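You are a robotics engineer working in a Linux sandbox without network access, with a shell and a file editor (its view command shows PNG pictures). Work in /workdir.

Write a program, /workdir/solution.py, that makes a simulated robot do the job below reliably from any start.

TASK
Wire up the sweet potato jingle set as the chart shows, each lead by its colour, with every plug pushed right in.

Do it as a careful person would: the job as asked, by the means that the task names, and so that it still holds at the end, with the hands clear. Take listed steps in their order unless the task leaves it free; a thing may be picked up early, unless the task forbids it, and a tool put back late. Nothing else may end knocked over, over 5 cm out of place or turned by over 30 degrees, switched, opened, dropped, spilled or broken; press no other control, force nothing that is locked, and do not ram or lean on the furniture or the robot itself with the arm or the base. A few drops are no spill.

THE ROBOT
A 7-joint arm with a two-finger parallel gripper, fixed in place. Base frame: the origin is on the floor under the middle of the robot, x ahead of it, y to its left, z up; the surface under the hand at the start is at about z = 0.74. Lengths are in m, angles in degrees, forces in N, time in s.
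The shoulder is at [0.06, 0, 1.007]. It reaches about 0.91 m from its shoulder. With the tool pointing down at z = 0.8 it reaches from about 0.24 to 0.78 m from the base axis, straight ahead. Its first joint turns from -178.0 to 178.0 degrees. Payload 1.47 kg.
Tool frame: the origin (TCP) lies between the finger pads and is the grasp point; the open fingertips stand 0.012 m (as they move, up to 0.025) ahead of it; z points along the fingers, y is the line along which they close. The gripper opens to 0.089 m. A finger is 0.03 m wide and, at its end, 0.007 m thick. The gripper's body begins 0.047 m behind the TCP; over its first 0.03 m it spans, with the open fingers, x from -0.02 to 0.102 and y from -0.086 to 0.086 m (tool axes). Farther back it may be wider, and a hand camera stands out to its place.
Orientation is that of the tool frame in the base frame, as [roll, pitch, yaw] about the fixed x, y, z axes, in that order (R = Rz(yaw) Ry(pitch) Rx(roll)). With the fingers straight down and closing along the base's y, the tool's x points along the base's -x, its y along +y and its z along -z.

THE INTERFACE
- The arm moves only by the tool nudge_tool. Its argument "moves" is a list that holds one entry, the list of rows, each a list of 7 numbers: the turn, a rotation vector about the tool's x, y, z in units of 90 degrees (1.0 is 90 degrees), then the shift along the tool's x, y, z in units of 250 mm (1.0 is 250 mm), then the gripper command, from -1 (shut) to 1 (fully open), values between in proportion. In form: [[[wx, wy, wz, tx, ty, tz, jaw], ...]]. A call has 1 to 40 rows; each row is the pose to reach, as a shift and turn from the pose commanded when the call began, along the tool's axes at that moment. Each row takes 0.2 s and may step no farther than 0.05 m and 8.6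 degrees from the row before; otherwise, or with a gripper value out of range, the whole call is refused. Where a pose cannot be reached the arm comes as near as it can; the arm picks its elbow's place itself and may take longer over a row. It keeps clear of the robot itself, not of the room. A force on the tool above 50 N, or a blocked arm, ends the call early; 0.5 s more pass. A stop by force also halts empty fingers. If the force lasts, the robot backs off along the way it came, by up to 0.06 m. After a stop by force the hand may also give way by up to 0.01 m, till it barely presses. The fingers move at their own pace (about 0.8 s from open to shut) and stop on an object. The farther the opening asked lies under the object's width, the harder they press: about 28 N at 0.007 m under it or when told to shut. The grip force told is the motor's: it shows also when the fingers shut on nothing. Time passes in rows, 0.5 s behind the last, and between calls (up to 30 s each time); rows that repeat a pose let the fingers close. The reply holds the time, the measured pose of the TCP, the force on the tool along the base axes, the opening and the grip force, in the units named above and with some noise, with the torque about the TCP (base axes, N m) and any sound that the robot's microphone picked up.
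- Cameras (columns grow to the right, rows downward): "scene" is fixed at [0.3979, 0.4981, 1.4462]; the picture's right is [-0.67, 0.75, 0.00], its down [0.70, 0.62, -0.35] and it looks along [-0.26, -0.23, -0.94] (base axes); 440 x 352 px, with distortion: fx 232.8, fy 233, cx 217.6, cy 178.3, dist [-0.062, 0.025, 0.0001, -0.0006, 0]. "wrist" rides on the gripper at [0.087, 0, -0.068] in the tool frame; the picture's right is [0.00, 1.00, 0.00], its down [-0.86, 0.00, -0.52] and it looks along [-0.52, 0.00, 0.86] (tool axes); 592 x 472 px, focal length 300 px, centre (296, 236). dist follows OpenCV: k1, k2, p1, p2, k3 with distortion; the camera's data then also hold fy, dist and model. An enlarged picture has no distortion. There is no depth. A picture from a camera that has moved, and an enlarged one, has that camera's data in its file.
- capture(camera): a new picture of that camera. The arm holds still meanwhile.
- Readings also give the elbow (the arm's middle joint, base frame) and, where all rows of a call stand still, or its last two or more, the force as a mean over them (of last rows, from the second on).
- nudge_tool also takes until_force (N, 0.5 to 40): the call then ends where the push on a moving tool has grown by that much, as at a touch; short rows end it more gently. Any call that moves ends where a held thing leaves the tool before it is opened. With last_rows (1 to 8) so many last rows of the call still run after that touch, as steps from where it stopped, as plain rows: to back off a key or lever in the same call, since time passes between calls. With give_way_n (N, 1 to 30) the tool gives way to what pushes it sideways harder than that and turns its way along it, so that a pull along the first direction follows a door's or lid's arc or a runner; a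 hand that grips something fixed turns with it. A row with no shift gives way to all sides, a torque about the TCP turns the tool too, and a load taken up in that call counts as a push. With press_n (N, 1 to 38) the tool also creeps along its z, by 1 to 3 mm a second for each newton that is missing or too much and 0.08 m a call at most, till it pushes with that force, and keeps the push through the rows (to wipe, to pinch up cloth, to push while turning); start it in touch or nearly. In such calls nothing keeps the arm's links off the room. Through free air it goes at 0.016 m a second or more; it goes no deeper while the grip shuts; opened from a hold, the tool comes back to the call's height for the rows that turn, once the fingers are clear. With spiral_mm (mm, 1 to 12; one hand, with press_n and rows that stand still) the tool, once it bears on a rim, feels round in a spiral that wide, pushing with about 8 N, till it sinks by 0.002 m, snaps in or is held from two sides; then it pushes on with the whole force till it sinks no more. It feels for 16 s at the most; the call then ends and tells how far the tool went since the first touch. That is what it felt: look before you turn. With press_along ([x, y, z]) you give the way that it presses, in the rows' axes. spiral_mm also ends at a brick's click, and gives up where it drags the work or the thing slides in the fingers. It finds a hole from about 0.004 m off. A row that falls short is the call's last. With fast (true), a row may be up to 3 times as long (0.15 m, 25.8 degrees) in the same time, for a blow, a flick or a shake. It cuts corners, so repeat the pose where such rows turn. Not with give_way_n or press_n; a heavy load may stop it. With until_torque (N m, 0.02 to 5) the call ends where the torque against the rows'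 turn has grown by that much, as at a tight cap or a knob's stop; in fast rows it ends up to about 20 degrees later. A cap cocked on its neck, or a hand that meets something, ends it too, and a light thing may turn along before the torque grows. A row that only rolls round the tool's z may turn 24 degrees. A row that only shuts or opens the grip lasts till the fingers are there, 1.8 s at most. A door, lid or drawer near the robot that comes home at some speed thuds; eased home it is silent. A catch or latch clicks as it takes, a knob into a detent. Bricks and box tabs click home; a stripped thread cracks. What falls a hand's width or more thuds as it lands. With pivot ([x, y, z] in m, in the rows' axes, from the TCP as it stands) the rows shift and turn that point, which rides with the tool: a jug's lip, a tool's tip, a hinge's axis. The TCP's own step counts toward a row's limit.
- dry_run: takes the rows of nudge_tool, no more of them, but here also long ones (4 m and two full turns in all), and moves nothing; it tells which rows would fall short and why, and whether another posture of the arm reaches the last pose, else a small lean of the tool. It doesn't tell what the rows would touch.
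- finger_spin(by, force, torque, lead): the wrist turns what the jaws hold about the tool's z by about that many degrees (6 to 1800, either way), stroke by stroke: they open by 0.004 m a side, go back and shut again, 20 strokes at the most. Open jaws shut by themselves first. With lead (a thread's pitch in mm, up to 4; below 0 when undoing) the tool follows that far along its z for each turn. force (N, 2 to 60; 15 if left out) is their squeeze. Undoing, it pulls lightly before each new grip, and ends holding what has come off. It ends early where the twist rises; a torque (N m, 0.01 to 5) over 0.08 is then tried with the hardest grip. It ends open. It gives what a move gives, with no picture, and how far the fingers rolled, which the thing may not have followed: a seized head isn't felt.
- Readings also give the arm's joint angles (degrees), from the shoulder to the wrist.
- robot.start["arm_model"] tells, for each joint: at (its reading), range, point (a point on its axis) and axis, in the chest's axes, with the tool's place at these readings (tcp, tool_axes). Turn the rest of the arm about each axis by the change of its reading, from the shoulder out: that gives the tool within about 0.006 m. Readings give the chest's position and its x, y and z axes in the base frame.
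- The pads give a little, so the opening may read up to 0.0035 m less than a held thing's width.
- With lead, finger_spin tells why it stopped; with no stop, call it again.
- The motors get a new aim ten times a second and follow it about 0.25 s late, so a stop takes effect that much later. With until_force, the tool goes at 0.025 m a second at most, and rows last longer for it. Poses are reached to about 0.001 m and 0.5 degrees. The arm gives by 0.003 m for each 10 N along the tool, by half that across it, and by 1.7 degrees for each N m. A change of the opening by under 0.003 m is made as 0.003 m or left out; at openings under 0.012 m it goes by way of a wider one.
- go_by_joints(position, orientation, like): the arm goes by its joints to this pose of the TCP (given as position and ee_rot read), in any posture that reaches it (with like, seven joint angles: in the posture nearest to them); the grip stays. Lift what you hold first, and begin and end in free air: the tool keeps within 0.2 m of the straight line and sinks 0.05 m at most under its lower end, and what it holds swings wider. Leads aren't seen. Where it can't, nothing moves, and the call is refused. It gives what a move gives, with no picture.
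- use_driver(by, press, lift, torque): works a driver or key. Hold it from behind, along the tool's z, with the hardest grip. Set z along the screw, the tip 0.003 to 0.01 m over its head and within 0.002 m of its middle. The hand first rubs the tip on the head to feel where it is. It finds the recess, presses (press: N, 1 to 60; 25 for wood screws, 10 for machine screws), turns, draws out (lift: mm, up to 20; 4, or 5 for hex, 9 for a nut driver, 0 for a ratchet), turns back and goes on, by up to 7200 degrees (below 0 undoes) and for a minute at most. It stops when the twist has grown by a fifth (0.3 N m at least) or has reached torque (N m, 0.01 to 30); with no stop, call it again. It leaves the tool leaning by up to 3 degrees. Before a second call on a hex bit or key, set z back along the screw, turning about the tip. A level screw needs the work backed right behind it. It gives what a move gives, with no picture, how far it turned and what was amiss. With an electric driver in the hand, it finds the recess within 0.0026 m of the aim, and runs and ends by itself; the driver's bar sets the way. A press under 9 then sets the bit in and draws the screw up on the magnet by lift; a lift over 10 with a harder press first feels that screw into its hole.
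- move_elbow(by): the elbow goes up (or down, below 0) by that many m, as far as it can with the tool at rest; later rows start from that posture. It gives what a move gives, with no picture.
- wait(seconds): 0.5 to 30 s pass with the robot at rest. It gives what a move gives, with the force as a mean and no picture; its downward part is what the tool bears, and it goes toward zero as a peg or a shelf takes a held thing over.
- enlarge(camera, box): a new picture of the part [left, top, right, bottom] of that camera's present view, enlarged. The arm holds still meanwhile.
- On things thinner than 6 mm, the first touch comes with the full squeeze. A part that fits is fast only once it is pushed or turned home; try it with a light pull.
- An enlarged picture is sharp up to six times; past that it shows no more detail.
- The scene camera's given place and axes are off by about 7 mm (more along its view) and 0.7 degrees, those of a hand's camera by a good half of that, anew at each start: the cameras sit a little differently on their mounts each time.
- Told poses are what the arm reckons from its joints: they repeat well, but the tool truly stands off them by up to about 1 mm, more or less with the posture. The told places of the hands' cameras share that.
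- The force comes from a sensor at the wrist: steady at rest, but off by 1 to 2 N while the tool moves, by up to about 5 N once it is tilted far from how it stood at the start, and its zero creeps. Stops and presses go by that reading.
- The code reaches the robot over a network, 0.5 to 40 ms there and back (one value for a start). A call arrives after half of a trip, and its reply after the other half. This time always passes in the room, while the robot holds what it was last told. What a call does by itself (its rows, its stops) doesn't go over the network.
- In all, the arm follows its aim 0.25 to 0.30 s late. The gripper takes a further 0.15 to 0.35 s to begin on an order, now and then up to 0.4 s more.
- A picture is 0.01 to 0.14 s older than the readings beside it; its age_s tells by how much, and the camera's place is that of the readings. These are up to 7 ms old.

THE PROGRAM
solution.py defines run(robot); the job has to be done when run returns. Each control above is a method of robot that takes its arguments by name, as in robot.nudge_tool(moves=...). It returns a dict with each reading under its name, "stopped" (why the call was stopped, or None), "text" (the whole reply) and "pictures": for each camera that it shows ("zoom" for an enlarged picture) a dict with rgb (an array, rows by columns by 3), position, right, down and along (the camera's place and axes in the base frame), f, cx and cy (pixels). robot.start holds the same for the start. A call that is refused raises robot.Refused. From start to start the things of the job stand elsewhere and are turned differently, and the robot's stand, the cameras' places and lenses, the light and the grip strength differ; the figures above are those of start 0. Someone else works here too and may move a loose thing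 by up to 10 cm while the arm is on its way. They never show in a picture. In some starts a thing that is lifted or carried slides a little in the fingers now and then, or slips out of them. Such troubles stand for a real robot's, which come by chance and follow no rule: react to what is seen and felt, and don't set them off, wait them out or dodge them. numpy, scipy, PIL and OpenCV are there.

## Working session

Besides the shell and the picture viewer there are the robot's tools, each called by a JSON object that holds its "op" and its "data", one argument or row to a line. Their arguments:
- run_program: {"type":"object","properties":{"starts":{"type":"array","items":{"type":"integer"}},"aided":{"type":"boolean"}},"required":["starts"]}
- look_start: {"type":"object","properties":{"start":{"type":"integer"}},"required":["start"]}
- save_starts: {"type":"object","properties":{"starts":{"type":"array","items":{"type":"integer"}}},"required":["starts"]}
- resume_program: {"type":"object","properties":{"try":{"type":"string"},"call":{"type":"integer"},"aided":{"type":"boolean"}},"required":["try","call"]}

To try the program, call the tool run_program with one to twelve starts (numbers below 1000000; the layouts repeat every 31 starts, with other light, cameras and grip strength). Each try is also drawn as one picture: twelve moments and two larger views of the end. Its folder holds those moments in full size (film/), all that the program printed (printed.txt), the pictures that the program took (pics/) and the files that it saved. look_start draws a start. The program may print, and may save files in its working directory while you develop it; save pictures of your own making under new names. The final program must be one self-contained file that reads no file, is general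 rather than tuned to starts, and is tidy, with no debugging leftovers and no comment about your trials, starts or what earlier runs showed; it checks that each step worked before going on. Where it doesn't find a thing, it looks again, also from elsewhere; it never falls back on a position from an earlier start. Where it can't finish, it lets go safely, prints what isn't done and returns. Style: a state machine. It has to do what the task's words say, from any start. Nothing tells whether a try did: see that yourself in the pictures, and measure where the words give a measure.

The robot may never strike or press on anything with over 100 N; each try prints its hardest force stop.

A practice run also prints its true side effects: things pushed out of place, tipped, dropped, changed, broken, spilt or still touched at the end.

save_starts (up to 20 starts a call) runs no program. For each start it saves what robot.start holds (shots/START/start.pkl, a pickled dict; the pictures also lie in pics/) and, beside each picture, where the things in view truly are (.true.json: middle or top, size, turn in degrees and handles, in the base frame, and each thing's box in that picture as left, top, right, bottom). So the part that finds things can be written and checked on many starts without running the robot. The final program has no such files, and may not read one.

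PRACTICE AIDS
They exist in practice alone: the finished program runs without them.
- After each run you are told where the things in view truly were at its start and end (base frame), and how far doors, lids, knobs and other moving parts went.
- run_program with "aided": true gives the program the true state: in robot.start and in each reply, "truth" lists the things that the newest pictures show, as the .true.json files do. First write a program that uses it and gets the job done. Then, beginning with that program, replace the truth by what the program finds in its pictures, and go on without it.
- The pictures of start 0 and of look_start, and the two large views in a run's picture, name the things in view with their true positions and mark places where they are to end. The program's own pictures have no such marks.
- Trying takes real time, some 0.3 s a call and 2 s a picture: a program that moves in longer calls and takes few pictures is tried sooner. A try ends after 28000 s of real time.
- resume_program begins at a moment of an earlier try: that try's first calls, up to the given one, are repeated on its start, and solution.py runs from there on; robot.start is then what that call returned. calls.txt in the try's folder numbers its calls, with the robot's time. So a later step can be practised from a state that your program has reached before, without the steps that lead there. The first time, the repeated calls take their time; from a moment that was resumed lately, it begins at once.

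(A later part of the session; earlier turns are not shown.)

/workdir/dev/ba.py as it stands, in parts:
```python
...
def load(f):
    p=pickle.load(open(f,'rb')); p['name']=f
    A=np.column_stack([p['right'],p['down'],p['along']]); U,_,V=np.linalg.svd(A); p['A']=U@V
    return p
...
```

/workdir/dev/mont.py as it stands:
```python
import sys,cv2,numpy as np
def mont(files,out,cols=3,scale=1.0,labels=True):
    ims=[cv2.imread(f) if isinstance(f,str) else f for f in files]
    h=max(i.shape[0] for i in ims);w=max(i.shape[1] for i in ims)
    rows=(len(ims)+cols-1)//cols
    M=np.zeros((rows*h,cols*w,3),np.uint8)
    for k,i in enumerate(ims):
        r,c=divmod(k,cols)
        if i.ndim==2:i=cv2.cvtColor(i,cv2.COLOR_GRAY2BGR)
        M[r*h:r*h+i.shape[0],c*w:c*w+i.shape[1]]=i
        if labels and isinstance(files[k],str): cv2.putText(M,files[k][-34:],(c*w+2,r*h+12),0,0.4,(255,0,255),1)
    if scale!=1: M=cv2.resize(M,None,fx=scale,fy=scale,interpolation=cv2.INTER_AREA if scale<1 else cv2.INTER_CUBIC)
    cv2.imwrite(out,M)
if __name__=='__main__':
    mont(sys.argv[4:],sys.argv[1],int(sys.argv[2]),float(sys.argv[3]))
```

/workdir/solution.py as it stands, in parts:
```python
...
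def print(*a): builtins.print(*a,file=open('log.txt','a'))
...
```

{"op": "run_program", "data": {
  "starts": [0,2,5,7,9,14,15,18,20,27,29,30],
  "aided": true
}}

```text
start 0: the program ran to its end; ended at 17 s after 16 calls; force stops 0; side effects: none; picture: runs/010_start0/film.png
truly, at the start (base frame, m): red lead middle [0.062, 0.629, 0.743]; red plug middle [0.109, 0.493, 0.747], turned -151.0 degrees; red plug middle [0.155, 0.518, 0.747], turned -151.0 degrees; green lead middle [0.548, 0.313, 0.743]; green plug middle [0.419, 0.359, 0.747], turned 75.0 degrees; green plug middle [0.433, 0.41, 0.747], turned 75.0 degrees; blue lead middle [0.16, 0.653, 0.743]; blue plug middle [0.253, 0.539, 0.747], turned -131.0 degrees; blue plug middle [0.287, 0.578, 0.747], turned -131.0 degrees; yellow lead middle [0.462, 0.134, 0.743]; yellow plug middle [0.365, 0.241, 0.747], turned 32.0 degrees; yellow plug middle [0.41, 0.269, 0.747], turned 32.0 degrees
truly, at the end (base frame, m): red lead middle [0.062, 0.629, 0.743]; red plug middle [0.109, 0.493, 0.747], turned -151.0 degrees; red plug middle [0.155, 0.518, 0.747], turned -151.0 degrees; green lead middle [0.548, 0.313, 0.743]; green plug middle [0.419, 0.359, 0.747], turned 75.0 degrees; green plug middle [0.433, 0.41, 0.747], turned 75.0 degrees; blue lead middle [0.16, 0.653, 0.743]; blue plug middle [0.253, 0.539, 0.747], turned -131.0 degrees; blue plug middle [0.287, 0.578, 0.747], turned -131.0 degrees; yellow lead middle [0.462, 0.134, 0.743]; yellow plug middle [0.365, 0.241, 0.747], turned 32.0 degrees; yellow plug middle [0.41, 0.269, 0.747], turned 32.0 degrees

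start 2: the program ran to its end; ended at 18 s after 16 calls; force stops 0; side effects: none; picture: runs/010_start2/film.png
truly, at the start (base frame, m): red lead middle [0.007, 0.515, 0.743]; green lead middle [0.445, 0.229, 0.743]; green plug middle [0.322, 0.309, 0.747], turned 47.0 degrees; green plug middle [0.357, 0.347, 0.747], turned 47.0 degrees; blue lead middle [0.111, 0.616, 0.743]; yellow lead middle [0.285, 0.22, 0.743]; wiring chart middle [0.54, 0.615, 0.873], turned -40.0 degrees
truly, at the end (base frame, m): red lead middle [0.007, 0.515, 0.743]; red plug middle [0.128, 0.436, 0.747], turned -134.0 degrees; green lead middle [0.445, 0.229, 0.743]; blue lead middle [0.111, 0.616, 0.743]; blue plug middle [0.15, 0.48, 0.747], turned -163.0 degrees; blue plug middle [0.2, 0.495, 0.747], turned -163.0 degrees; yellow lead middle [0.285, 0.22, 0.743]; yellow plug middle [0.191, 0.331, 0.747], turned 30.0 degrees; yellow plug middle [0.236, 0.357, 0.747], turned 30.0 degrees

start 5: the program ran to its end; ended at 18 s after 16 calls; force stops 0; side effects: none; picture: runs/010_start5/film.png
truly, at the start (base frame, m): red lead middle [0.138, 0.495, 0.743]; red plug middle [0.249, 0.402, 0.747], turned -120.0 degrees; red plug middle [0.274, 0.447, 0.747], turned -120.0 degrees; green lead middle [0.593, 0.224, 0.743]; green plug middle [0.485, 0.324, 0.747], turned 37.0 degrees; green plug middle [0.527, 0.355, 0.747], turned 37.0 degrees; blue lead middle [0.38, 0.556, 0.743]; blue plug middle [0.419, 0.43, 0.747], turned -175.0 degrees; blue plug middle [0.47, 0.435, 0.747], turned -175.0 degrees; yellow lead middle [0.508, 0.164, 0.743]; yellow plug middle [0.399, 0.258, 0.747], turned 39.0 degrees; yellow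 plug middle [0.44, 0.291, 0.747], turned 39.0 degrees
truly, at the end (base frame, m): red lead middle [0.138, 0.495, 0.743]; red plug middle [0.249, 0.402, 0.747], turned -120.0 degrees; red plug middle [0.274, 0.447, 0.747], turned -120.0 degrees; green lead middle [0.593, 0.224, 0.743]; green plug middle [0.485, 0.324, 0.747], turned 37.0 degrees; green plug middle [0.527, 0.355, 0.747], turned 37.0 degrees; blue lead middle [0.38, 0.556, 0.743]; blue plug middle [0.419, 0.43, 0.747], turned -175.0 degrees; blue plug middle [0.47, 0.435, 0.747], turned -175.0 degrees; yellow lead middle [0.508, 0.164, 0.743]; yellow plug middle [0.399, 0.258, 0.747], turned 39.0 degrees; yellow plug middle [0.44, 0.291, 0.747], turned 39.0 degrees

start 7: the program ran to its end; ended at 17 s after 16 calls; force stops 0; side effects: none; picture: runs/010_start7/film.png
truly, at the start (base frame, m): red lead middle [0.147, 0.447, 0.743]; red plug middle [0.175, 0.305, 0.747], turned -159.0 degrees; red plug middle [0.223, 0.324, 0.747], turned -159.0 degrees; green lead middle [0.462, 0.172, 0.743]; green plug middle [0.371, 0.287, 0.747], turned 28.0 degrees; green plug middle [0.417, 0.312, 0.747], turned 28.0 degrees; blue lead middle [0.257, 0.598, 0.764]; blue plug middle [0.255, 0.459, 0.747], turned -172.0 degrees; blue plug middle [0.307, 0.466, 0.747], turned -172.0 degrees; yellow lead middle [0.389, 0.218, 0.744]; yellow plug middle [0.29, 0.285, 0.747], turned 78.0 degrees; yellow plug middle [0.301, 0.336, 0.747], turned 78.0 degrees; wiring chart middle [0.59, 0.635, 0.873], turned -44.0 degrees
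truly, at the end (base frame, m): red lead middle [0.147, 0.447, 0.743]; red plug middle [0.175, 0.305, 0.747], turned -159.0 degrees; red plug middle [0.223, 0.324, 0.747], turned -159.0 degrees; green lead middle [0.462, 0.172, 0.743]; green plug middle [0.371, 0.287, 0.747], turned 28.0 degrees; green plug middle [0.417, 0.312, 0.747], turned 28.0 degrees; blue lead middle [0.257, 0.598, 0.764]; blue plug middle [0.255, 0.459, 0.747], turned -172.0 degrees; blue plug middle [0.307, 0.466, 0.747], turned -172.0 degrees; yellow lead middle [0.389, 0.218, 0.744]; yellow plug middle [0.29, 0.285, 0.747], turned 78.0 degrees; yellow plug middle [0.301, 0.336, 0.747], turned 78.0 degrees

start 9: the program ran to its end; ended at 17 s after 16 calls; force stops 0; side effects: none; picture: runs/010_start9/film.png
truly, at the start (base frame, m): red lead middle [0.188, 0.384, 0.743]; red plug middle [0.301, 0.292, 0.747], turned -119.0 degrees; red plug middle [0.326, 0.338, 0.747], turned -119.0 degrees; green lead middle [0.586, 0.259, 0.743]; green plug middle [0.446, 0.305, 0.747], turned 62.0 degrees; green plug middle [0.471, 0.35, 0.747], turned 62.0 degrees; blue lead middle [0.282, 0.56, 0.743]; blue plug middle [0.315, 0.422, 0.747], turned -165.0 degrees; blue plug middle [0.366, 0.436, 0.747], turned -165.0 degrees; yellow lead middle [0.507, 0.098, 0.743]; yellow plug middle [0.38, 0.166, 0.747], turned 51.0 degrees; yellow plug middle [0.412, 0.207, 0.747], turned 51.0 degrees
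truly, at the end (base frame, m): red lead middle [0.188, 0.384, 0.743]; red plug middle [0.301, 0.292, 0.747], turned -119.0 degrees; red plug middle [0.326, 0.338, 0.747], turned -119.0 degrees; green lead middle [0.586, 0.259, 0.743]; green plug middle [0.446, 0.305, 0.747], turned 62.0 degrees; green plug middle [0.471, 0.35, 0.747], turned 62.0 degrees; blue lead middle [0.282, 0.56, 0.743]; blue plug middle [0.315, 0.422, 0.747], turned -165.0 degrees; blue plug middle [0.366, 0.436, 0.747], turned -165.0 degrees

start 14: the program ran to its end; ended at 17 s after 16 calls; force stops 0; side effects: none; picture: runs/010_start14/film.png
truly, at the start (base frame, m): red lead middle [0.038, 0.427, 0.742]; red plug middle [0.161, 0.35, 0.747], turned -112.0 degrees; red plug middle [0.18, 0.398, 0.747], turned -112.0 degrees; green lead middle [0.529, 0.268, 0.743]; green plug middle [0.402, 0.324, 0.747], turned 69.0 degrees; green plug middle [0.42, 0.373, 0.747], turned 69.0 degrees; blue lead middle [0.146, 0.647, 0.743]; blue plug middle [0.194, 0.517, 0.747], turned -163.0 degrees; blue plug middle [0.244, 0.533, 0.747], turned -163.0 degrees; yellow lead middle [0.412, 0.19, 0.743]; yellow plug middle [0.287, 0.263, 0.747], turned 49.0 degrees; yellow plug middle [0.321, 0.303, 0.747], turned 49.0 degrees
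truly, at the end (base frame, m): red lead middle [0.038, 0.427, 0.742]; red plug middle [0.18, 0.398, 0.747], turned -112.0 degrees; green lead middle [0.529, 0.268, 0.743]; green plug middle [0.402, 0.324, 0.747], turned 69.0 degrees; green plug middle [0.42, 0.373, 0.747], turned 69.0 degrees; blue lead middle [0.146, 0.647, 0.743]; blue plug middle [0.194, 0.517, 0.747], turned -163.0 degrees; blue plug middle [0.244, 0.533, 0.747], turned -163.0 degrees; yellow lead middle [0.412, 0.19, 0.743]; yellow plug middle [0.287, 0.263, 0.747], turned 49.0 degrees; yellow plug middle [0.321, 0.303, 0.747], turned 49.0 degrees

start 15: the program ran to its end; ended at 17 s after 16 calls; force stops 0; side effects: none; picture: runs/010_start15/film.png
truly, at the start (base frame, m): red lead middle [0.091, 0.405, 0.743]; red plug middle [0.18, 0.29, 0.747], turned -132.0 degrees; red plug middle [0.214, 0.329, 0.747], turned -132.0 degrees; green lead middle [0.391, 0.229, 0.743]; green plug middle [0.314, 0.355, 0.747], turned 21.0 degrees; green plug middle [0.363, 0.373, 0.747], turned 23.0 degrees; blue lead middle [0.177, 0.626, 0.743]; blue plug middle [0.232, 0.502, 0.747], turned -164.0 degrees; blue plug middle [0.282, 0.517, 0.747], turned -164.0 degrees; yellow lead middle [0.476, 0.149, 0.744]; yellow plug middle [0.333, 0.16, 0.747], turned 71.0 degrees; yellow plug middle [0.345, 0.214, 0.747], turned 75.0 degrees
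truly, at the end (base frame, m): red lead middle [0.091, 0.405, 0.743]; red plug middle [0.214, 0.329, 0.747], turned -132.0 degrees; green lead middle [0.391, 0.229, 0.743]; green plug middle [0.314, 0.355, 0.747], turned 21.0 degrees; green plug middle [0.363, 0.373, 0.747], turned 23.0 degrees; blue lead middle [0.177, 0.626, 0.743]; blue plug middle [0.232, 0.502, 0.747], turned -164.0 degrees; blue plug middle [0.282, 0.517, 0.747], turned -164.0 degrees; yellow lead middle [0.476, 0.149, 0.744]; yellow plug middle [0.333, 0.16, 0.747], turned 71.0 degrees; yellow plug middle [0.345, 0.214, 0.747], turned 75.0 degrees

start 18: the program ran to its end; ended at 19 s after 16 calls; force stops 0; side effects: none; picture: runs/010_start18/film.png
truly, at the start (base frame, m): red lead middle [0.049, 0.506, 0.743]; red plug middle [0.123, 0.381, 0.747], turned -139.0 degrees; red plug middle [0.162, 0.415, 0.747], turned -139.0 degrees; green lead middle [0.373, 0.377, 0.743]; green plug middle [0.247, 0.442, 0.747], turned 62.0 degrees; green plug middle [0.271, 0.487, 0.747], turned 62.0 degrees; blue lead middle [0.122, 0.667, 0.743]; blue plug middle [0.166, 0.536, 0.747], turned -165.0 degrees; blue plug middle [0.216, 0.549, 0.747], turned -165.0 degrees; yellow lead middle [0.314, 0.185, 0.743]; yellow plug middle [0.204, 0.278, 0.747], turned 39.0 degrees; yellow plug middle [0.244, 0.311, 0.747], turned 39.0 degrees
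truly, at the end (base frame, m): red lead middle [0.049, 0.506, 0.743]; red plug middle [0.123, 0.381, 0.747], turned -139.0 degrees; red plug middle [0.162, 0.415, 0.747], turned -139.0 degrees; green lead middle [0.373, 0.377, 0.743]; green plug middle [0.247, 0.442, 0.747], turned 62.0 degrees; green plug middle [0.271, 0.487, 0.747], turned 62.0 degrees; blue lead middle [0.122, 0.667, 0.743]; blue plug middle [0.166, 0.536, 0.747], turned -165.0 degrees; blue plug middle [0.216, 0.549, 0.747], turned -165.0 degrees; yellow lead middle [0.314, 0.185, 0.743]; yellow plug middle [0.204, 0.278, 0.747], turned 39.0 degrees; yellow plug middle [0.244, 0.311, 0.747], turned 39.0 degrees

start 20: the program ran to its end; ended at 17 s after 16 calls; force stops 0; side effects: none; picture: runs/010_start20/film.png
truly, at the start (base frame, m): red lead middle [0.189, 0.463, 0.743]; red plug middle [0.247, 0.33, 0.747], turned -146.0 degrees; red plug middle [0.29, 0.359, 0.747], turned -146.0 degrees; green lead middle [0.522, 0.162, 0.744]; green plug middle [0.48, 0.295, 0.747], turned 4.0 degrees; green plug middle [0.531, 0.315, 0.747], turned 6.0 degrees; blue lead middle [0.296, 0.574, 0.743]; blue plug middle [0.349, 0.449, 0.747], turned -163.0 degrees; blue plug middle [0.399, 0.464, 0.747], turned -163.0 degrees; yellow lead middle [0.465, 0.238, 0.743]; yellow plug middle [0.364, 0.341, 0.747], turned 33.0 degrees; yellow plug middle [0.406, 0.372, 0.747], turned 35.0 degrees; wiring chart middle [0.705, 0.541, 0.873], turned -35.0 degrees
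truly, at the end (base frame, m): red lead middle [0.189, 0.463, 0.743]; red plug middle [0.247, 0.33, 0.747], turned -146.0 degrees; red plug middle [0.29, 0.359, 0.747], turned -146.0 degrees; green lead middle [0.522, 0.162, 0.744]; green plug middle [0.48, 0.295, 0.747], turned 4.0 degrees; green plug middle [0.531, 0.315, 0.747], turned 6.0 degrees; blue lead middle [0.296, 0.574, 0.743]; blue plug middle [0.349, 0.449, 0.747], turned -163.0 degrees; blue plug middle [0.399, 0.464, 0.747], turned -163.0 degrees; yellow lead middle [0.465, 0.238, 0.743]; yellow plug middle [0.364, 0.341, 0.747], turned 33.0 degrees; yellow plug middle [0.406, 0.372, 0.747], turned 35.0 degrees

start 27: the program ran to its end; ended at 18 s after 16 calls; force stops 0; side effects: none; picture: runs/010_start27/film.png
truly, at the start (base frame, m): red lead middle [0.135, 0.679, 0.743]; red plug middle [0.217, 0.559, 0.747], turned -135.0 degrees; red plug middle [0.254, 0.596, 0.747], turned -135.0 degrees; green lead middle [0.538, 0.346, 0.743]; green plug middle [0.422, 0.435, 0.747], turned 42.0 degrees; green plug middle [0.46, 0.47, 0.747], turned 42.0 degrees; blue lead middle [0.223, 0.593, 0.744]; blue plug middle [0.295, 0.466, 0.747], turned -140.0 degrees; blue plug middle [0.335, 0.499, 0.747], turned -140.0 degrees; yellow lead middle [0.412, 0.194, 0.742]; yellow plug middle [0.365, 0.331, 0.747], turned 9.0 degrees; yellow plug middle [0.417, 0.338, 0.747], turned 9.0 degrees
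truly, at the end (base frame, m): red lead middle [0.135, 0.679, 0.743]; red plug middle [0.217, 0.559, 0.747], turned -135.0 degrees; red plug middle [0.254, 0.596, 0.747], turned -135.0 degrees; green lead middle [0.538, 0.346, 0.743]; green plug middle [0.422, 0.435, 0.747], turned 42.0 degrees; green plug middle [0.46, 0.47, 0.747], turned 42.0 degrees; blue lead middle [0.223, 0.593, 0.744]; blue plug middle [0.295, 0.466, 0.747], turned -140.0 degrees; blue plug middle [0.335, 0.499, 0.747], turned -140.0 degrees; yellow lead middle [0.412, 0.194, 0.742]; yellow plug middle [0.365, 0.331, 0.747], turned 9.0 degrees

start 29: the program ran to its end; ended at 18 s after 16 calls; force stops 0; side effects: none; picture: runs/010_start29/film.png
truly, at the start (base frame, m): red lead middle [0.053, 0.567, 0.745]; red plug middle [0.166, 0.384, 0.747], turned -150.0 degrees; red plug middle [0.147, 0.683, 0.747], turned -102.0 degrees; green lead middle [0.494, 0.223, 0.744]; green plug middle [0.377, 0.323, 0.747], turned 40.0 degrees; green plug middle [0.434, 0.351, 0.747], turned 42.0 degrees; blue lead middle [0.123, 0.523, 0.743]; blue plug middle [0.264, 0.495, 0.747], turned -104.0 degrees; blue plug middle [0.266, 0.51, 0.747], turned -105.0 degrees; yellow lead middle [0.396, 0.264, 0.743]; yellow plug middle [0.255, 0.29, 0.747], turned 70.0 degrees; yellow plug middle [0.271, 0.34, 0.747], turned 71.0 degrees
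truly, at the end (base frame, m): red lead middle [0.053, 0.567, 0.745]; red plug middle [0.166, 0.384, 0.747], turned -150.0 degrees; red plug middle [0.147, 0.683, 0.747], turned -102.0 degrees; green lead middle [0.494, 0.223, 0.744]; green plug middle [0.377, 0.323, 0.747], turned 40.0 degrees; blue lead middle [0.123, 0.523, 0.743]; blue plug middle [0.264, 0.495, 0.747], turned -104.0 degrees; blue plug middle [0.266, 0.51, 0.747], turned -105.0 degrees; yellow lead middle [0.396, 0.264, 0.743]; yellow plug middle [0.255, 0.29, 0.747], turned 70.0 degrees; yellow plug middle [0.271, 0.34, 0.747], turned 71.0 degrees

start 30: the program ran to its end; ended at 20 s after 16 calls; force stops 0; side effects: none; picture: runs/010_start30/film.png
truly, at the start (base frame, m): red lead middle [0.099, 0.515, 0.743]; green lead middle [0.589, 0.186, 0.743]; green plug middle [0.501, 0.304, 0.747], turned 26.0 degrees; green plug middle [0.548, 0.327, 0.747], turned 26.0 degrees; blue lead middle [0.311, 0.513, 0.743]; yellow lead middle [0.426, 0.28, 0.743]
truly, at the end (base frame, m): red lead middle [0.099, 0.515, 0.743]; red plug middle [0.219, 0.434, 0.747], turned -114.0 degrees; red plug middle [0.24, 0.482, 0.747], turned -114.0 degrees; green lead middle [0.589, 0.186, 0.743]; green plug middle [0.548, 0.327, 0.747], turned 26.0 degrees; blue lead middle [0.311, 0.513, 0.743]; blue plug middle [0.424, 0.415, 0.747], turned -112.0 degrees; blue plug middle [0.443, 0.464, 0.747], turned -112.0 degrees; yellow lead middle [0.426, 0.28, 0.743]; yellow plug middle [0.296, 0.343, 0.747], turned 54.0 degrees; yellow plug middle [0.327, 0.385, 0.747], turned 54.0 degrees
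```

```bash
cd /workdir/runs; python3 -c "
import sys;sys.path.insert(0,'../dev')
from mont import *
mont([cv2.imread(f'010_start{s}/ul.png')[::-1,::-1][:400] for s in [2,5,7,9,14,15,18,27,29]],'/tmp/m1.png',3)"; tail -3 010_start2/log.txt
```

```text
move [0.1768 0.381  1.03  ] err [-0.4 -0.1  0.4] [0.2 0.  0. ] F [0.0, 0.0, 0.2] w 0.0887 0.1 q [64, -29, 16, 139, -13, 54, -125] None t 14.5 real 1.5
move [0.1566 0.3897 1.03  ] err [-0.   0.4  0.3] [ 0.06 -0.1  -0.09] F [0.0, 0.0, -0.2] w 0.0887 0.1 q [73, -32, 7, 143, -9, 46, -151] None t 16.1 real 1.0
move [0.0152 0.4597 1.03  ] err [-0.3  0.3  0.4] [-0.02  0.1   0.19] F [0.2, -0.2, -0.1] w 0.0887 0.0 q [78, -19, 20, 132, -9, 46, -141] None t 17.7 real 0.9
```

View /tmp/m1.png

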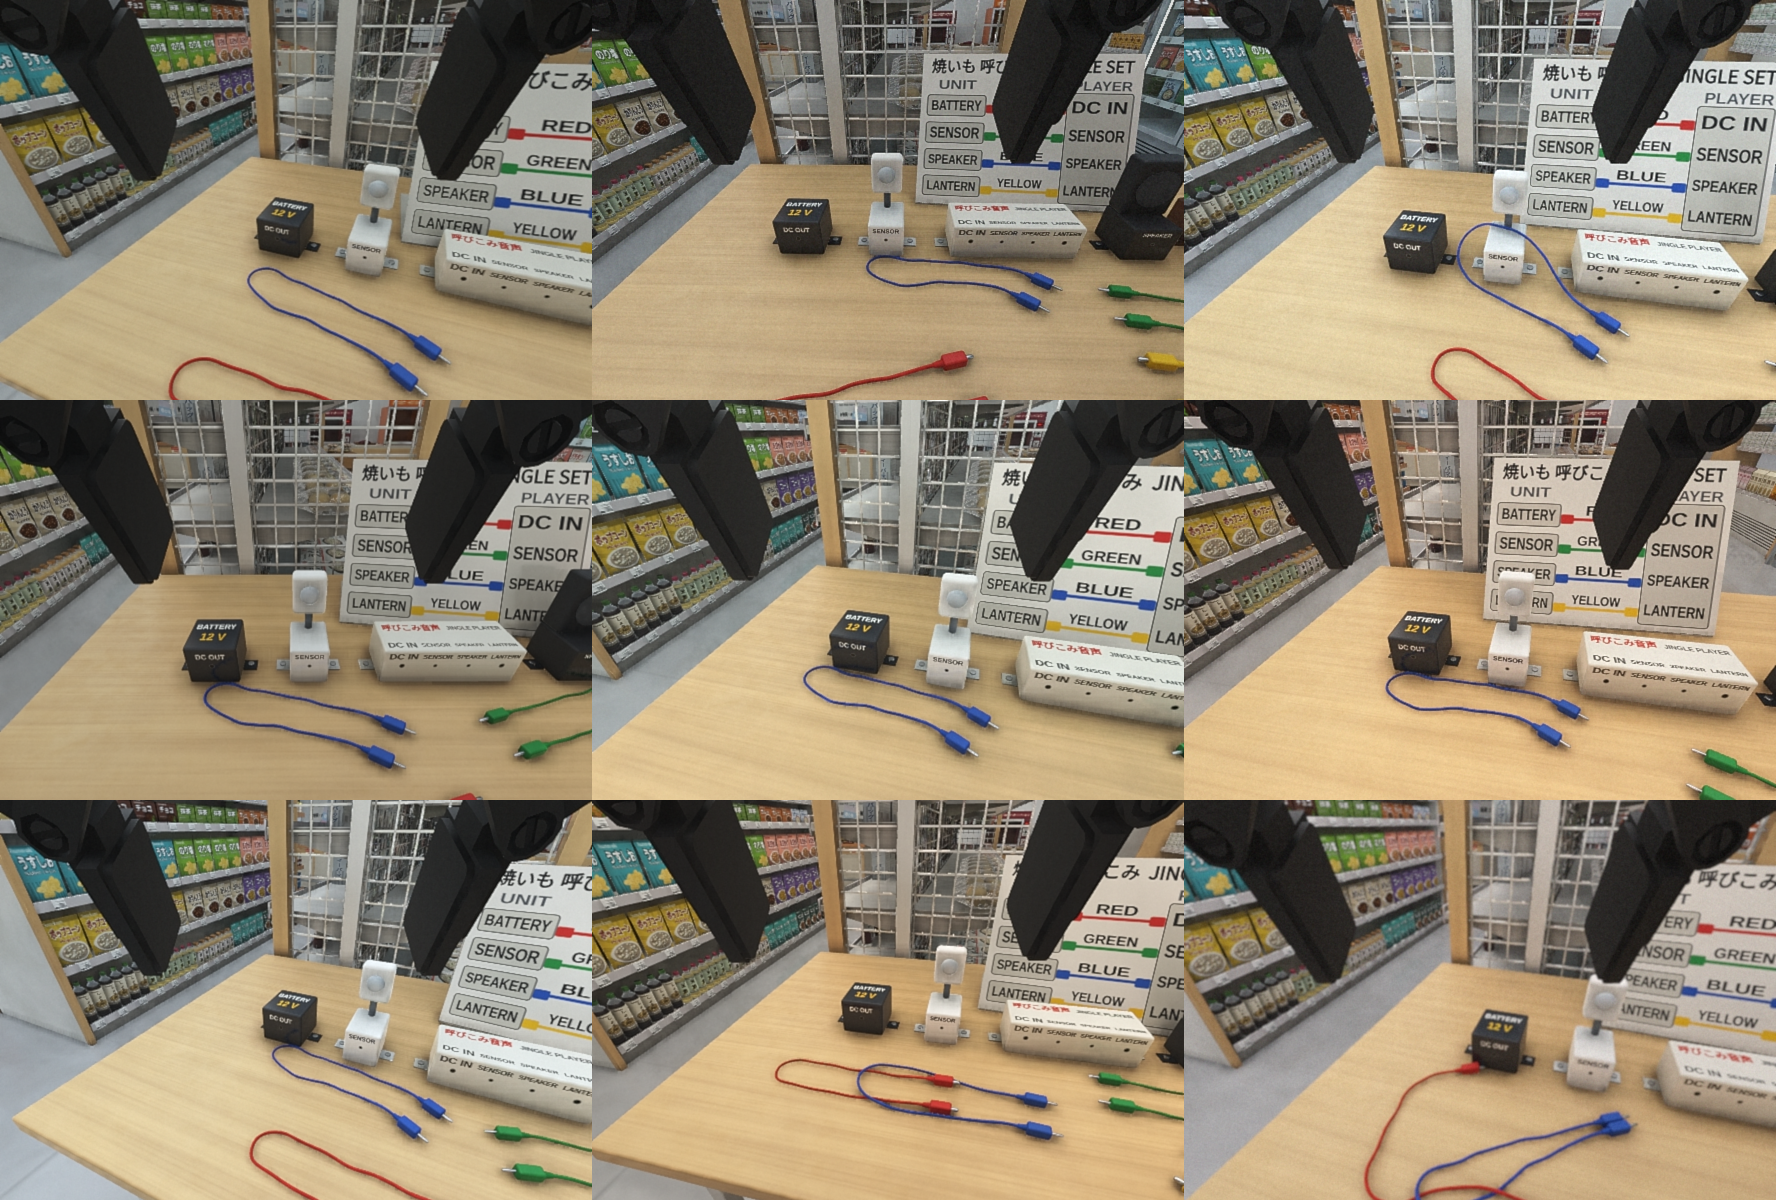

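```bash
cd /workdir; mkdir -p src; cat > src/10_common.py <<'E'
"""Wires up the jingle set: each lead goes from its unit to the player, as the chart shows.

Headings are in degrees about the vertical. The hand's heading is the way its camera looks, which
is also the way that a held plug points; its lean tips the fingers toward that heading.
"""
from dataclasses import dataclass

import cv2
import numpy as np
from scipy import ndimage
from scipy.optimize import least_squares
from scipy.spatial.transform import Rotation

UP = np.array([0.0, 0.0, 1.0])
TABLE_Z = 0.74
SOCKET_Z = TABLE_Z + 0.033
COLOURS = ("red", "green", "blue", "yellow")

FULL_OPENING = 0.0888
FINGER_TIP = 0.025
FINGER_HALF = 0.016
FINGER_THICK = 0.007
CAMERA_IN_TOOL = np.array([0.087, 0.0, -0.068])
CAMERA_TILT = 31.2

BODY_HALF = np.array([0.01375, 0.007, 0.007])
BODY_ROUND = 0.0025
SLEEVE_END = -0.024
PIN_LENGTH = {"red": 0.0095, "yellow": 0.0095, "green": 0.014, "blue": 0.014}
WOOD = np.array([205.0, 170.0, 115.0])


# ---------------------------------------------------------------- geometry

def way(heading):
    angle = np.radians(heading)
    return np.array([np.cos(angle), np.sin(angle), 0.0])


def heading_of(vector):
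    return float(np.degrees(np.arctan2(vector[1], vector[0])))


def wrap(angle):
    return (angle + 180.0) % 360.0 - 180.0


def at_height(point, z):
    return np.array([point[0], point[1], z])


def flat_distance(a, b):
    return float(np.hypot(a[0] - b[0], a[1] - b[1]))


def frame(heading, pitch=0.0, roll=0.0):
    """Axes (ahead, left, up) of a thing with that heading, its nose raised by pitch."""
    return Rotation.from_euler("ZYX", [heading, -pitch, roll], degrees=True).as_matrix()


def tool_axes(heading, lean=0.0):
    return frame(heading, lean) * np.array([-1.0, 1.0, -1.0])


def grid(*axes):
    return np.stack(np.meshgrid(*axes, indexing="ij"), -1).reshape(-1, len(axes)).astype(float)


# ---------------------------------------------------------------- pictures

def sample(image, uv, outside=np.nan):
    """Values of a float image at pixel places of any shape (..., 2)."""
    uv = np.asarray(uv, np.float32)
    flat = uv.reshape(-1, uv.shape[-2] if uv.ndim > 1 else 1, 2)
    values = cv2.remap(image, flat[..., 0], flat[..., 1], cv2.INTER_LINEAR,
                       borderMode=cv2.BORDER_CONSTANT, borderValue=(outside,) * 4)
    return values.reshape(uv.shape[:-1] + image.shape[2:])


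def ramp(value, low, high):
    return np.clip((value - low) / (high - low), 0.0, 1.0).astype(np.float32)


class View:
    """A picture with its camera. mount is the camera's error (mm, degrees) in its own axes."""

    def __init__(self, picture, mount=np.zeros(6), gain=np.ones(3)):
        self.rgb = picture["rgb"].astype(np.float32) * np.asarray(gain, np.float32)
        self.f = picture["f"]
        self.centre = np.array([picture["cx"], picture["cy"]]) - 0.5
        u, _, v = np.linalg.svd(np.column_stack([picture[k] for k in ("right", "down", "along")]))
        self.told = np.array(picture["position"], float), u @ v
        self.maps = {}
        self.set_mount(mount)

    def set_mount(self, mount):
        position, axes = self.told
        self.position = position + axes @ mount[:3] * 1e-3
        self.axes = axes @ Rotation.from_rotvec(mount[3:], degrees=True).as_matrix()

    def project(self, points):
        local = (np.asarray(points) - self.position) @ self.axes
        return local[..., :2] / np.maximum(local[..., 2:], 1e-3) * self.f + self.centre

    def rays(self, uv):
        flat = (np.asarray(uv, float) - self.centre) / self.f
        return np.concatenate([flat, np.ones_like(flat[..., :1])], -1) @ self.axes.T

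    def on_plane(self, uv, point, normal):
        rays = self.rays(uv)
        return self.position + rays * ((point - self.position) @ normal / (rays @ normal))[..., None]

    def on_level(self, uv, z):
        return self.on_plane(uv, UP * z, UP)

    def look_up(self, name, points, outside=np.nan):
        return sample(self.map(name), self.project(points), outside)

    def map(self, name):
        """How much each pixel looks like the named stuff, from 0 to 1."""
        if name not in self.maps:
            self.maps[name] = self._make_map(name)
        return self.maps[name]

    def _make_map(self, name):
        if name == "grey":
            return self.rgb.mean(2) / 255.0
        if name == "lead":
            return np.max([self.map(colour) for colour in COLOURS], 0)
        if name == "ink":
            log = np.log(cv2.GaussianBlur(self.map("grey"), (0, 0), 0.6) + 0.1)
            coarse = cv2.medianBlur(np.uint8(np.clip(self.map("grey") * 255, 0, 255)), 13)
            contrast = np.abs(log - np.log(coarse / np.float32(255) + 0.1)) * (1 - self.map("lead"))
            return ramp(cv2.GaussianBlur(contrast, (0, 0), 1.0), 0.06, 0.25)
        r, g, b = cv2.split(cv2.GaussianBlur(self.rgb, (0, 0), 0.7))
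        total = r + g + b + 20.0
        warm = (r - b) / total
        if name == "red":
            return ramp((r - np.maximum(g, b)) / total, 0.18, 0.38) * ramp((g - b) / total, 0.11, 0.07)
        if name == "green":
            return ramp((g - np.maximum(r, b)) / total, 0.02, 0.16)
        if name == "blue":
            return ramp((b - np.maximum(r, g)) / total, 0.02, 0.18) * ramp(b - r, 10, 30)
        if name == "yellow":
            return ramp((np.minimum(r, g) - b) / total, 0.14, 0.24)
        if name == "wood":
            return (ramp(warm, 0.11, 0.15) * ramp(total, 170, 230) * ramp((r - g) / total, 0.17, 0.13)
                    * (1 - self.map("lead")))
        if name == "white":
            return ramp(warm, 0.15, 0.11) * ramp(total, 220, 280) * (1 - self.map("lead"))
        if name == "black":
            return ramp(total, 260, 200) * ramp((r - g) / total, 0.13, 0.08)
        return ramp(total, 320, 260) * ramp((r - g) / total, 0.09, 0.14)  # brown


def wood_gain(picture):
    """Colour gains that give the table its usual colour, or None where no table shows."""
    rgb = picture["rgb"].reshape(-1, 3).astype(float)
    r, g, b = rgb.T
    wood = (r > g * 1.02) & (r < g * 1.45) & (g > b * 1.15) & (g < b * 2.0) & (r > 80)
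    return WOOD / np.median(rgb[wood], 0) if wood.mean() > 0.05 else None


def find_edges(inside, rgb, uv, normals, reach):
    """Offsets along the normals to where the inside map ends; NaN where no such edge is."""
    steps = np.arange(-reach - 3.0, reach + 3.01, 0.5)
    places = uv[:, None] + normals[:, None] * steps[:, None]
    profile = sample(inside, places)
    falls = (profile[:, :-1] >= 0.5) & (profile[:, 1:] < 0.5) & (np.abs(steps[:-1]) <= reach)
    nearest = np.argmin(np.where(falls, np.abs(steps[:-1] + 0.25), np.inf), 1)
    slope = (np.diff(np.nan_to_num(sample(rgb, places)), axis=1) ** 2).sum(2)
    weight = slope ** 2 * (np.abs(np.arange(len(steps) - 1) - nearest[:, None]) <= 5) + 1e-9
    offsets = (weight * (steps[:-1] + 0.25)).sum(1) / weight.sum(1)
    return np.where(falls.any(1) & np.isfinite(profile).all(1), offsets, np.nan)
E
cat > dev/util.py <<'E'
import glob,pickle,json,os,sys,numpy as np,cv2
sys.path.insert(0,'/workdir/dev')
from mont import mont
np.set_printoptions(precision=2,suppress=True,linewidth=200)
def lib(g,upto=99):
    for f in sorted(glob.glob('/workdir/src/[0-9]*.py')):
        if int(os.path.basename(f)[:2])<=upto: exec(compile(open(f).read(),f,'exec'),g)
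def pk(f): return pickle.load(open(f,'rb'))
def pic(f):
    f=f.rsplit('.',1)[0]; p=json.load(open(f+'.json')); p['rgb']=cv2.imread(f+'.png')[:,:,::-1].copy(); return p
E
cat > dev/fing.py <<'E'
from util import *
lib(globals(),10)
S=[0,2,5,7,9,14,15,18,20,27,29,30]
def edges(m,w):
    a,t,b,a1,a2,d,t2,z14,z88=m*1e-3; g=w/2; z=z88 if w>.05 else z14; out=[]
    for s in(-1,1):
        E=[((a,g+.003,z),(a,g+t-.001,z),(0,0,1),4),((a,g+t,z-.003),(a,g+t,z-.011),(0,1,0),6),
           ((.009,g,z-b),(-.010,g,z-b),(0,-1,0),8),((-a1,g,z-.006),(-a1,g,z-.03),(0,-1,0),8),
           ((a2,g+t2,z-d-.004),(a2,g+t2,z-d-.016),(0,1,0),8)]
        if w<.05: E.append(((a2,g+t+.0013,z-d),(a2,g+t2-.001,z-d),(0,0,1),3))
        for p,q,n,k in E:
            M=np.array([1,s,1]); p,q,n=p*M,q*M,n*M
            for u in np.linspace(0,1,k): out.append([p+(q-p)*u,q-p,n])
    return np.array(out)
D=[]
for s in S:
    g=wood_gain(pk(f'runs/010_start{s}/o2.pkl'))
    D.append([(View(p,gain=g),p) for p in [pk(f'runs/010_start{s}/{n}.pkl') for n in('f88','f14')]])
v,p=D[0][0]
cs=[];As=[]
for d in D:
    for v,p in d:
        o,R=p['tcp']; cs.append(R.T@(v.told[0]-o)); As.append(R.T@v.told[1])
print(np.mean(cs,0)*1e3,np.std(cs,0)*1e3,np.degrees(np.arcsin(np.mean(As,0)[0,2])),np.degrees(np.std(As,0)).max())
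C=np.mean(cs,0); A=np.mean(As,0)
def world(v,P):
    R=v.told[1]@A.T; return v.told[0]+(P-C)@R.T
m0=np.array([16,6.5,1.5,14.5,11,15,11,25,13.]); x=np.r_[m0,np.zeros(6*len(S))]
for reach in(40,20,8,4,3):
    obs=[]
    for i,d in enumerate(D):
        for v,p in d:
            v.set_mount(x[9+6*i:15+6*i]); E=edges(x[:9],p['width']); uv=v.project(world(v,E[:,0])); t=v.project(world(v,E[:,0]+E[:,1]*.01))-uv
            n=t[:,::-1]*[1,-1]/np.linalg.norm(t,axis=1)[:,None]; n*=np.sign(((v.project(world(v,E[:,0]+E[:,2]*.001))-uv)*n).sum(1))[:,None]
            off=find_edges(ramp(cv2.GaussianBlur(v.rgb.max(2),(0,0),.7),120,70),v.rgb,uv,n,reach); ok=np.isfinite(off)
            if reach==40 and p['width']<.05: continue
            obs.append((i,v,p['width'],ok,(uv+n*off[:,None])[ok],n[ok]))
    def res(x):
        r=[]; EE={}
        for i,v,w,ok,uv,n in obs:
            if w not in EE: EE[w]=edges(x[:9],w)[:,0]
            v.set_mount(x[9+6*i:15+6*i]); r.append(((v.project(world(v,EE[w][ok]))-uv)*n).sum(1)*300/v.f/.15)
        return np.concatenate(r+[x[9:]/np.tile([2.5]*3+[.3]*3,len(S)),[(x[7]-25)/.5,(x[0]-16)/.5]])
    r=least_squares(res,x,loss='soft_l1',max_nfev=15); x=r.x; print(reach,x[:9],np.median(abs(r.fun))*.15,len(r.fun))
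print(x[9:].reshape(-1,6)); print(x[9:].reshape(-1,6).mean(0),x[9:].reshape(-1,6).std(0))
ims=[]
for i,v,w,ok,uv,n in obs[:4]:
    im=np.clip(v.rgb[:,:,::-1]*1.3,0,255).astype(np.uint8).copy()
    for q in v.project(world(v,edges(x[:9],w)[:,0])): cv2.circle(im,tuple(int(round(a)) for a in q),1,(255,255,0),-1)
    ims.append(im)
mont(ims[:2],'/tmp/m1.png',2)
E
time python3 dev/fing.py
```

```text
[ 86.56  -0.41 -66.88] [0.14 0.18 0.2 ] -31.164145979059143 0.05722800104919945
40 [15.14  8.03  1.42 13.15 11.55 15.   11.74 25.   11.22] 0.9637321937589689 717
20 [17.35  7.12 -0.52 12.56  9.51  9.51 13.98 22.97  9.85] 0.2832836942953436 1487
8 [17.4   6.98 -1.01 12.95  9.28  8.88 13.98 22.11  9.21] 0.09676123749484261 1586
4 [16.16  6.98 -0.98 14.18  8.04  8.9  13.99 24.28 11.38] 0.09633704168730958 1582
3 [16.3   6.98 -0.99 14.04  8.18  8.89 13.99 24.28 11.37] 0.09741713924859782 1584
[[ 0.18  1.95 -1.14  0.18  0.24 -0.1 ]
 [ 0.51  2.75  7.09  0.52  0.05  0.07]
 [-4.86 -3.02  6.25  0.34  0.05  0.12]
 [ 1.07 -6.2  -3.29 -0.05  0.15 -0.13]
 [-1.82  3.18  3.48  0.47 -0.12  0.12]
 [ 1.61  1.68  6.32 -0.12 -0.02 -0.19]
 [-0.05 -2.56  0.52  0.26  0.03 -0.18]
 [-1.71 -1.66 -0.76 -0.25  0.23 -0.01]
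 [ 2.59  1.42  0.12  0.36 -0.27 -0.01]
 [ 1.12 -4.49  5.99 -0.02 -0.13  0.39]
 [-2.93  2.81  1.5   0.55 -0.22  0.02]
 [ 2.43 -0.41  9.88 -0.07  0.17 -0.31]]
[-0.16 -0.38  3.    0.18  0.01 -0.02] [2.16 3.02 3.9  0.26 0.16 0.18]
real	0m14.788s
user	0m19.697s
sys	0m0.156s
```

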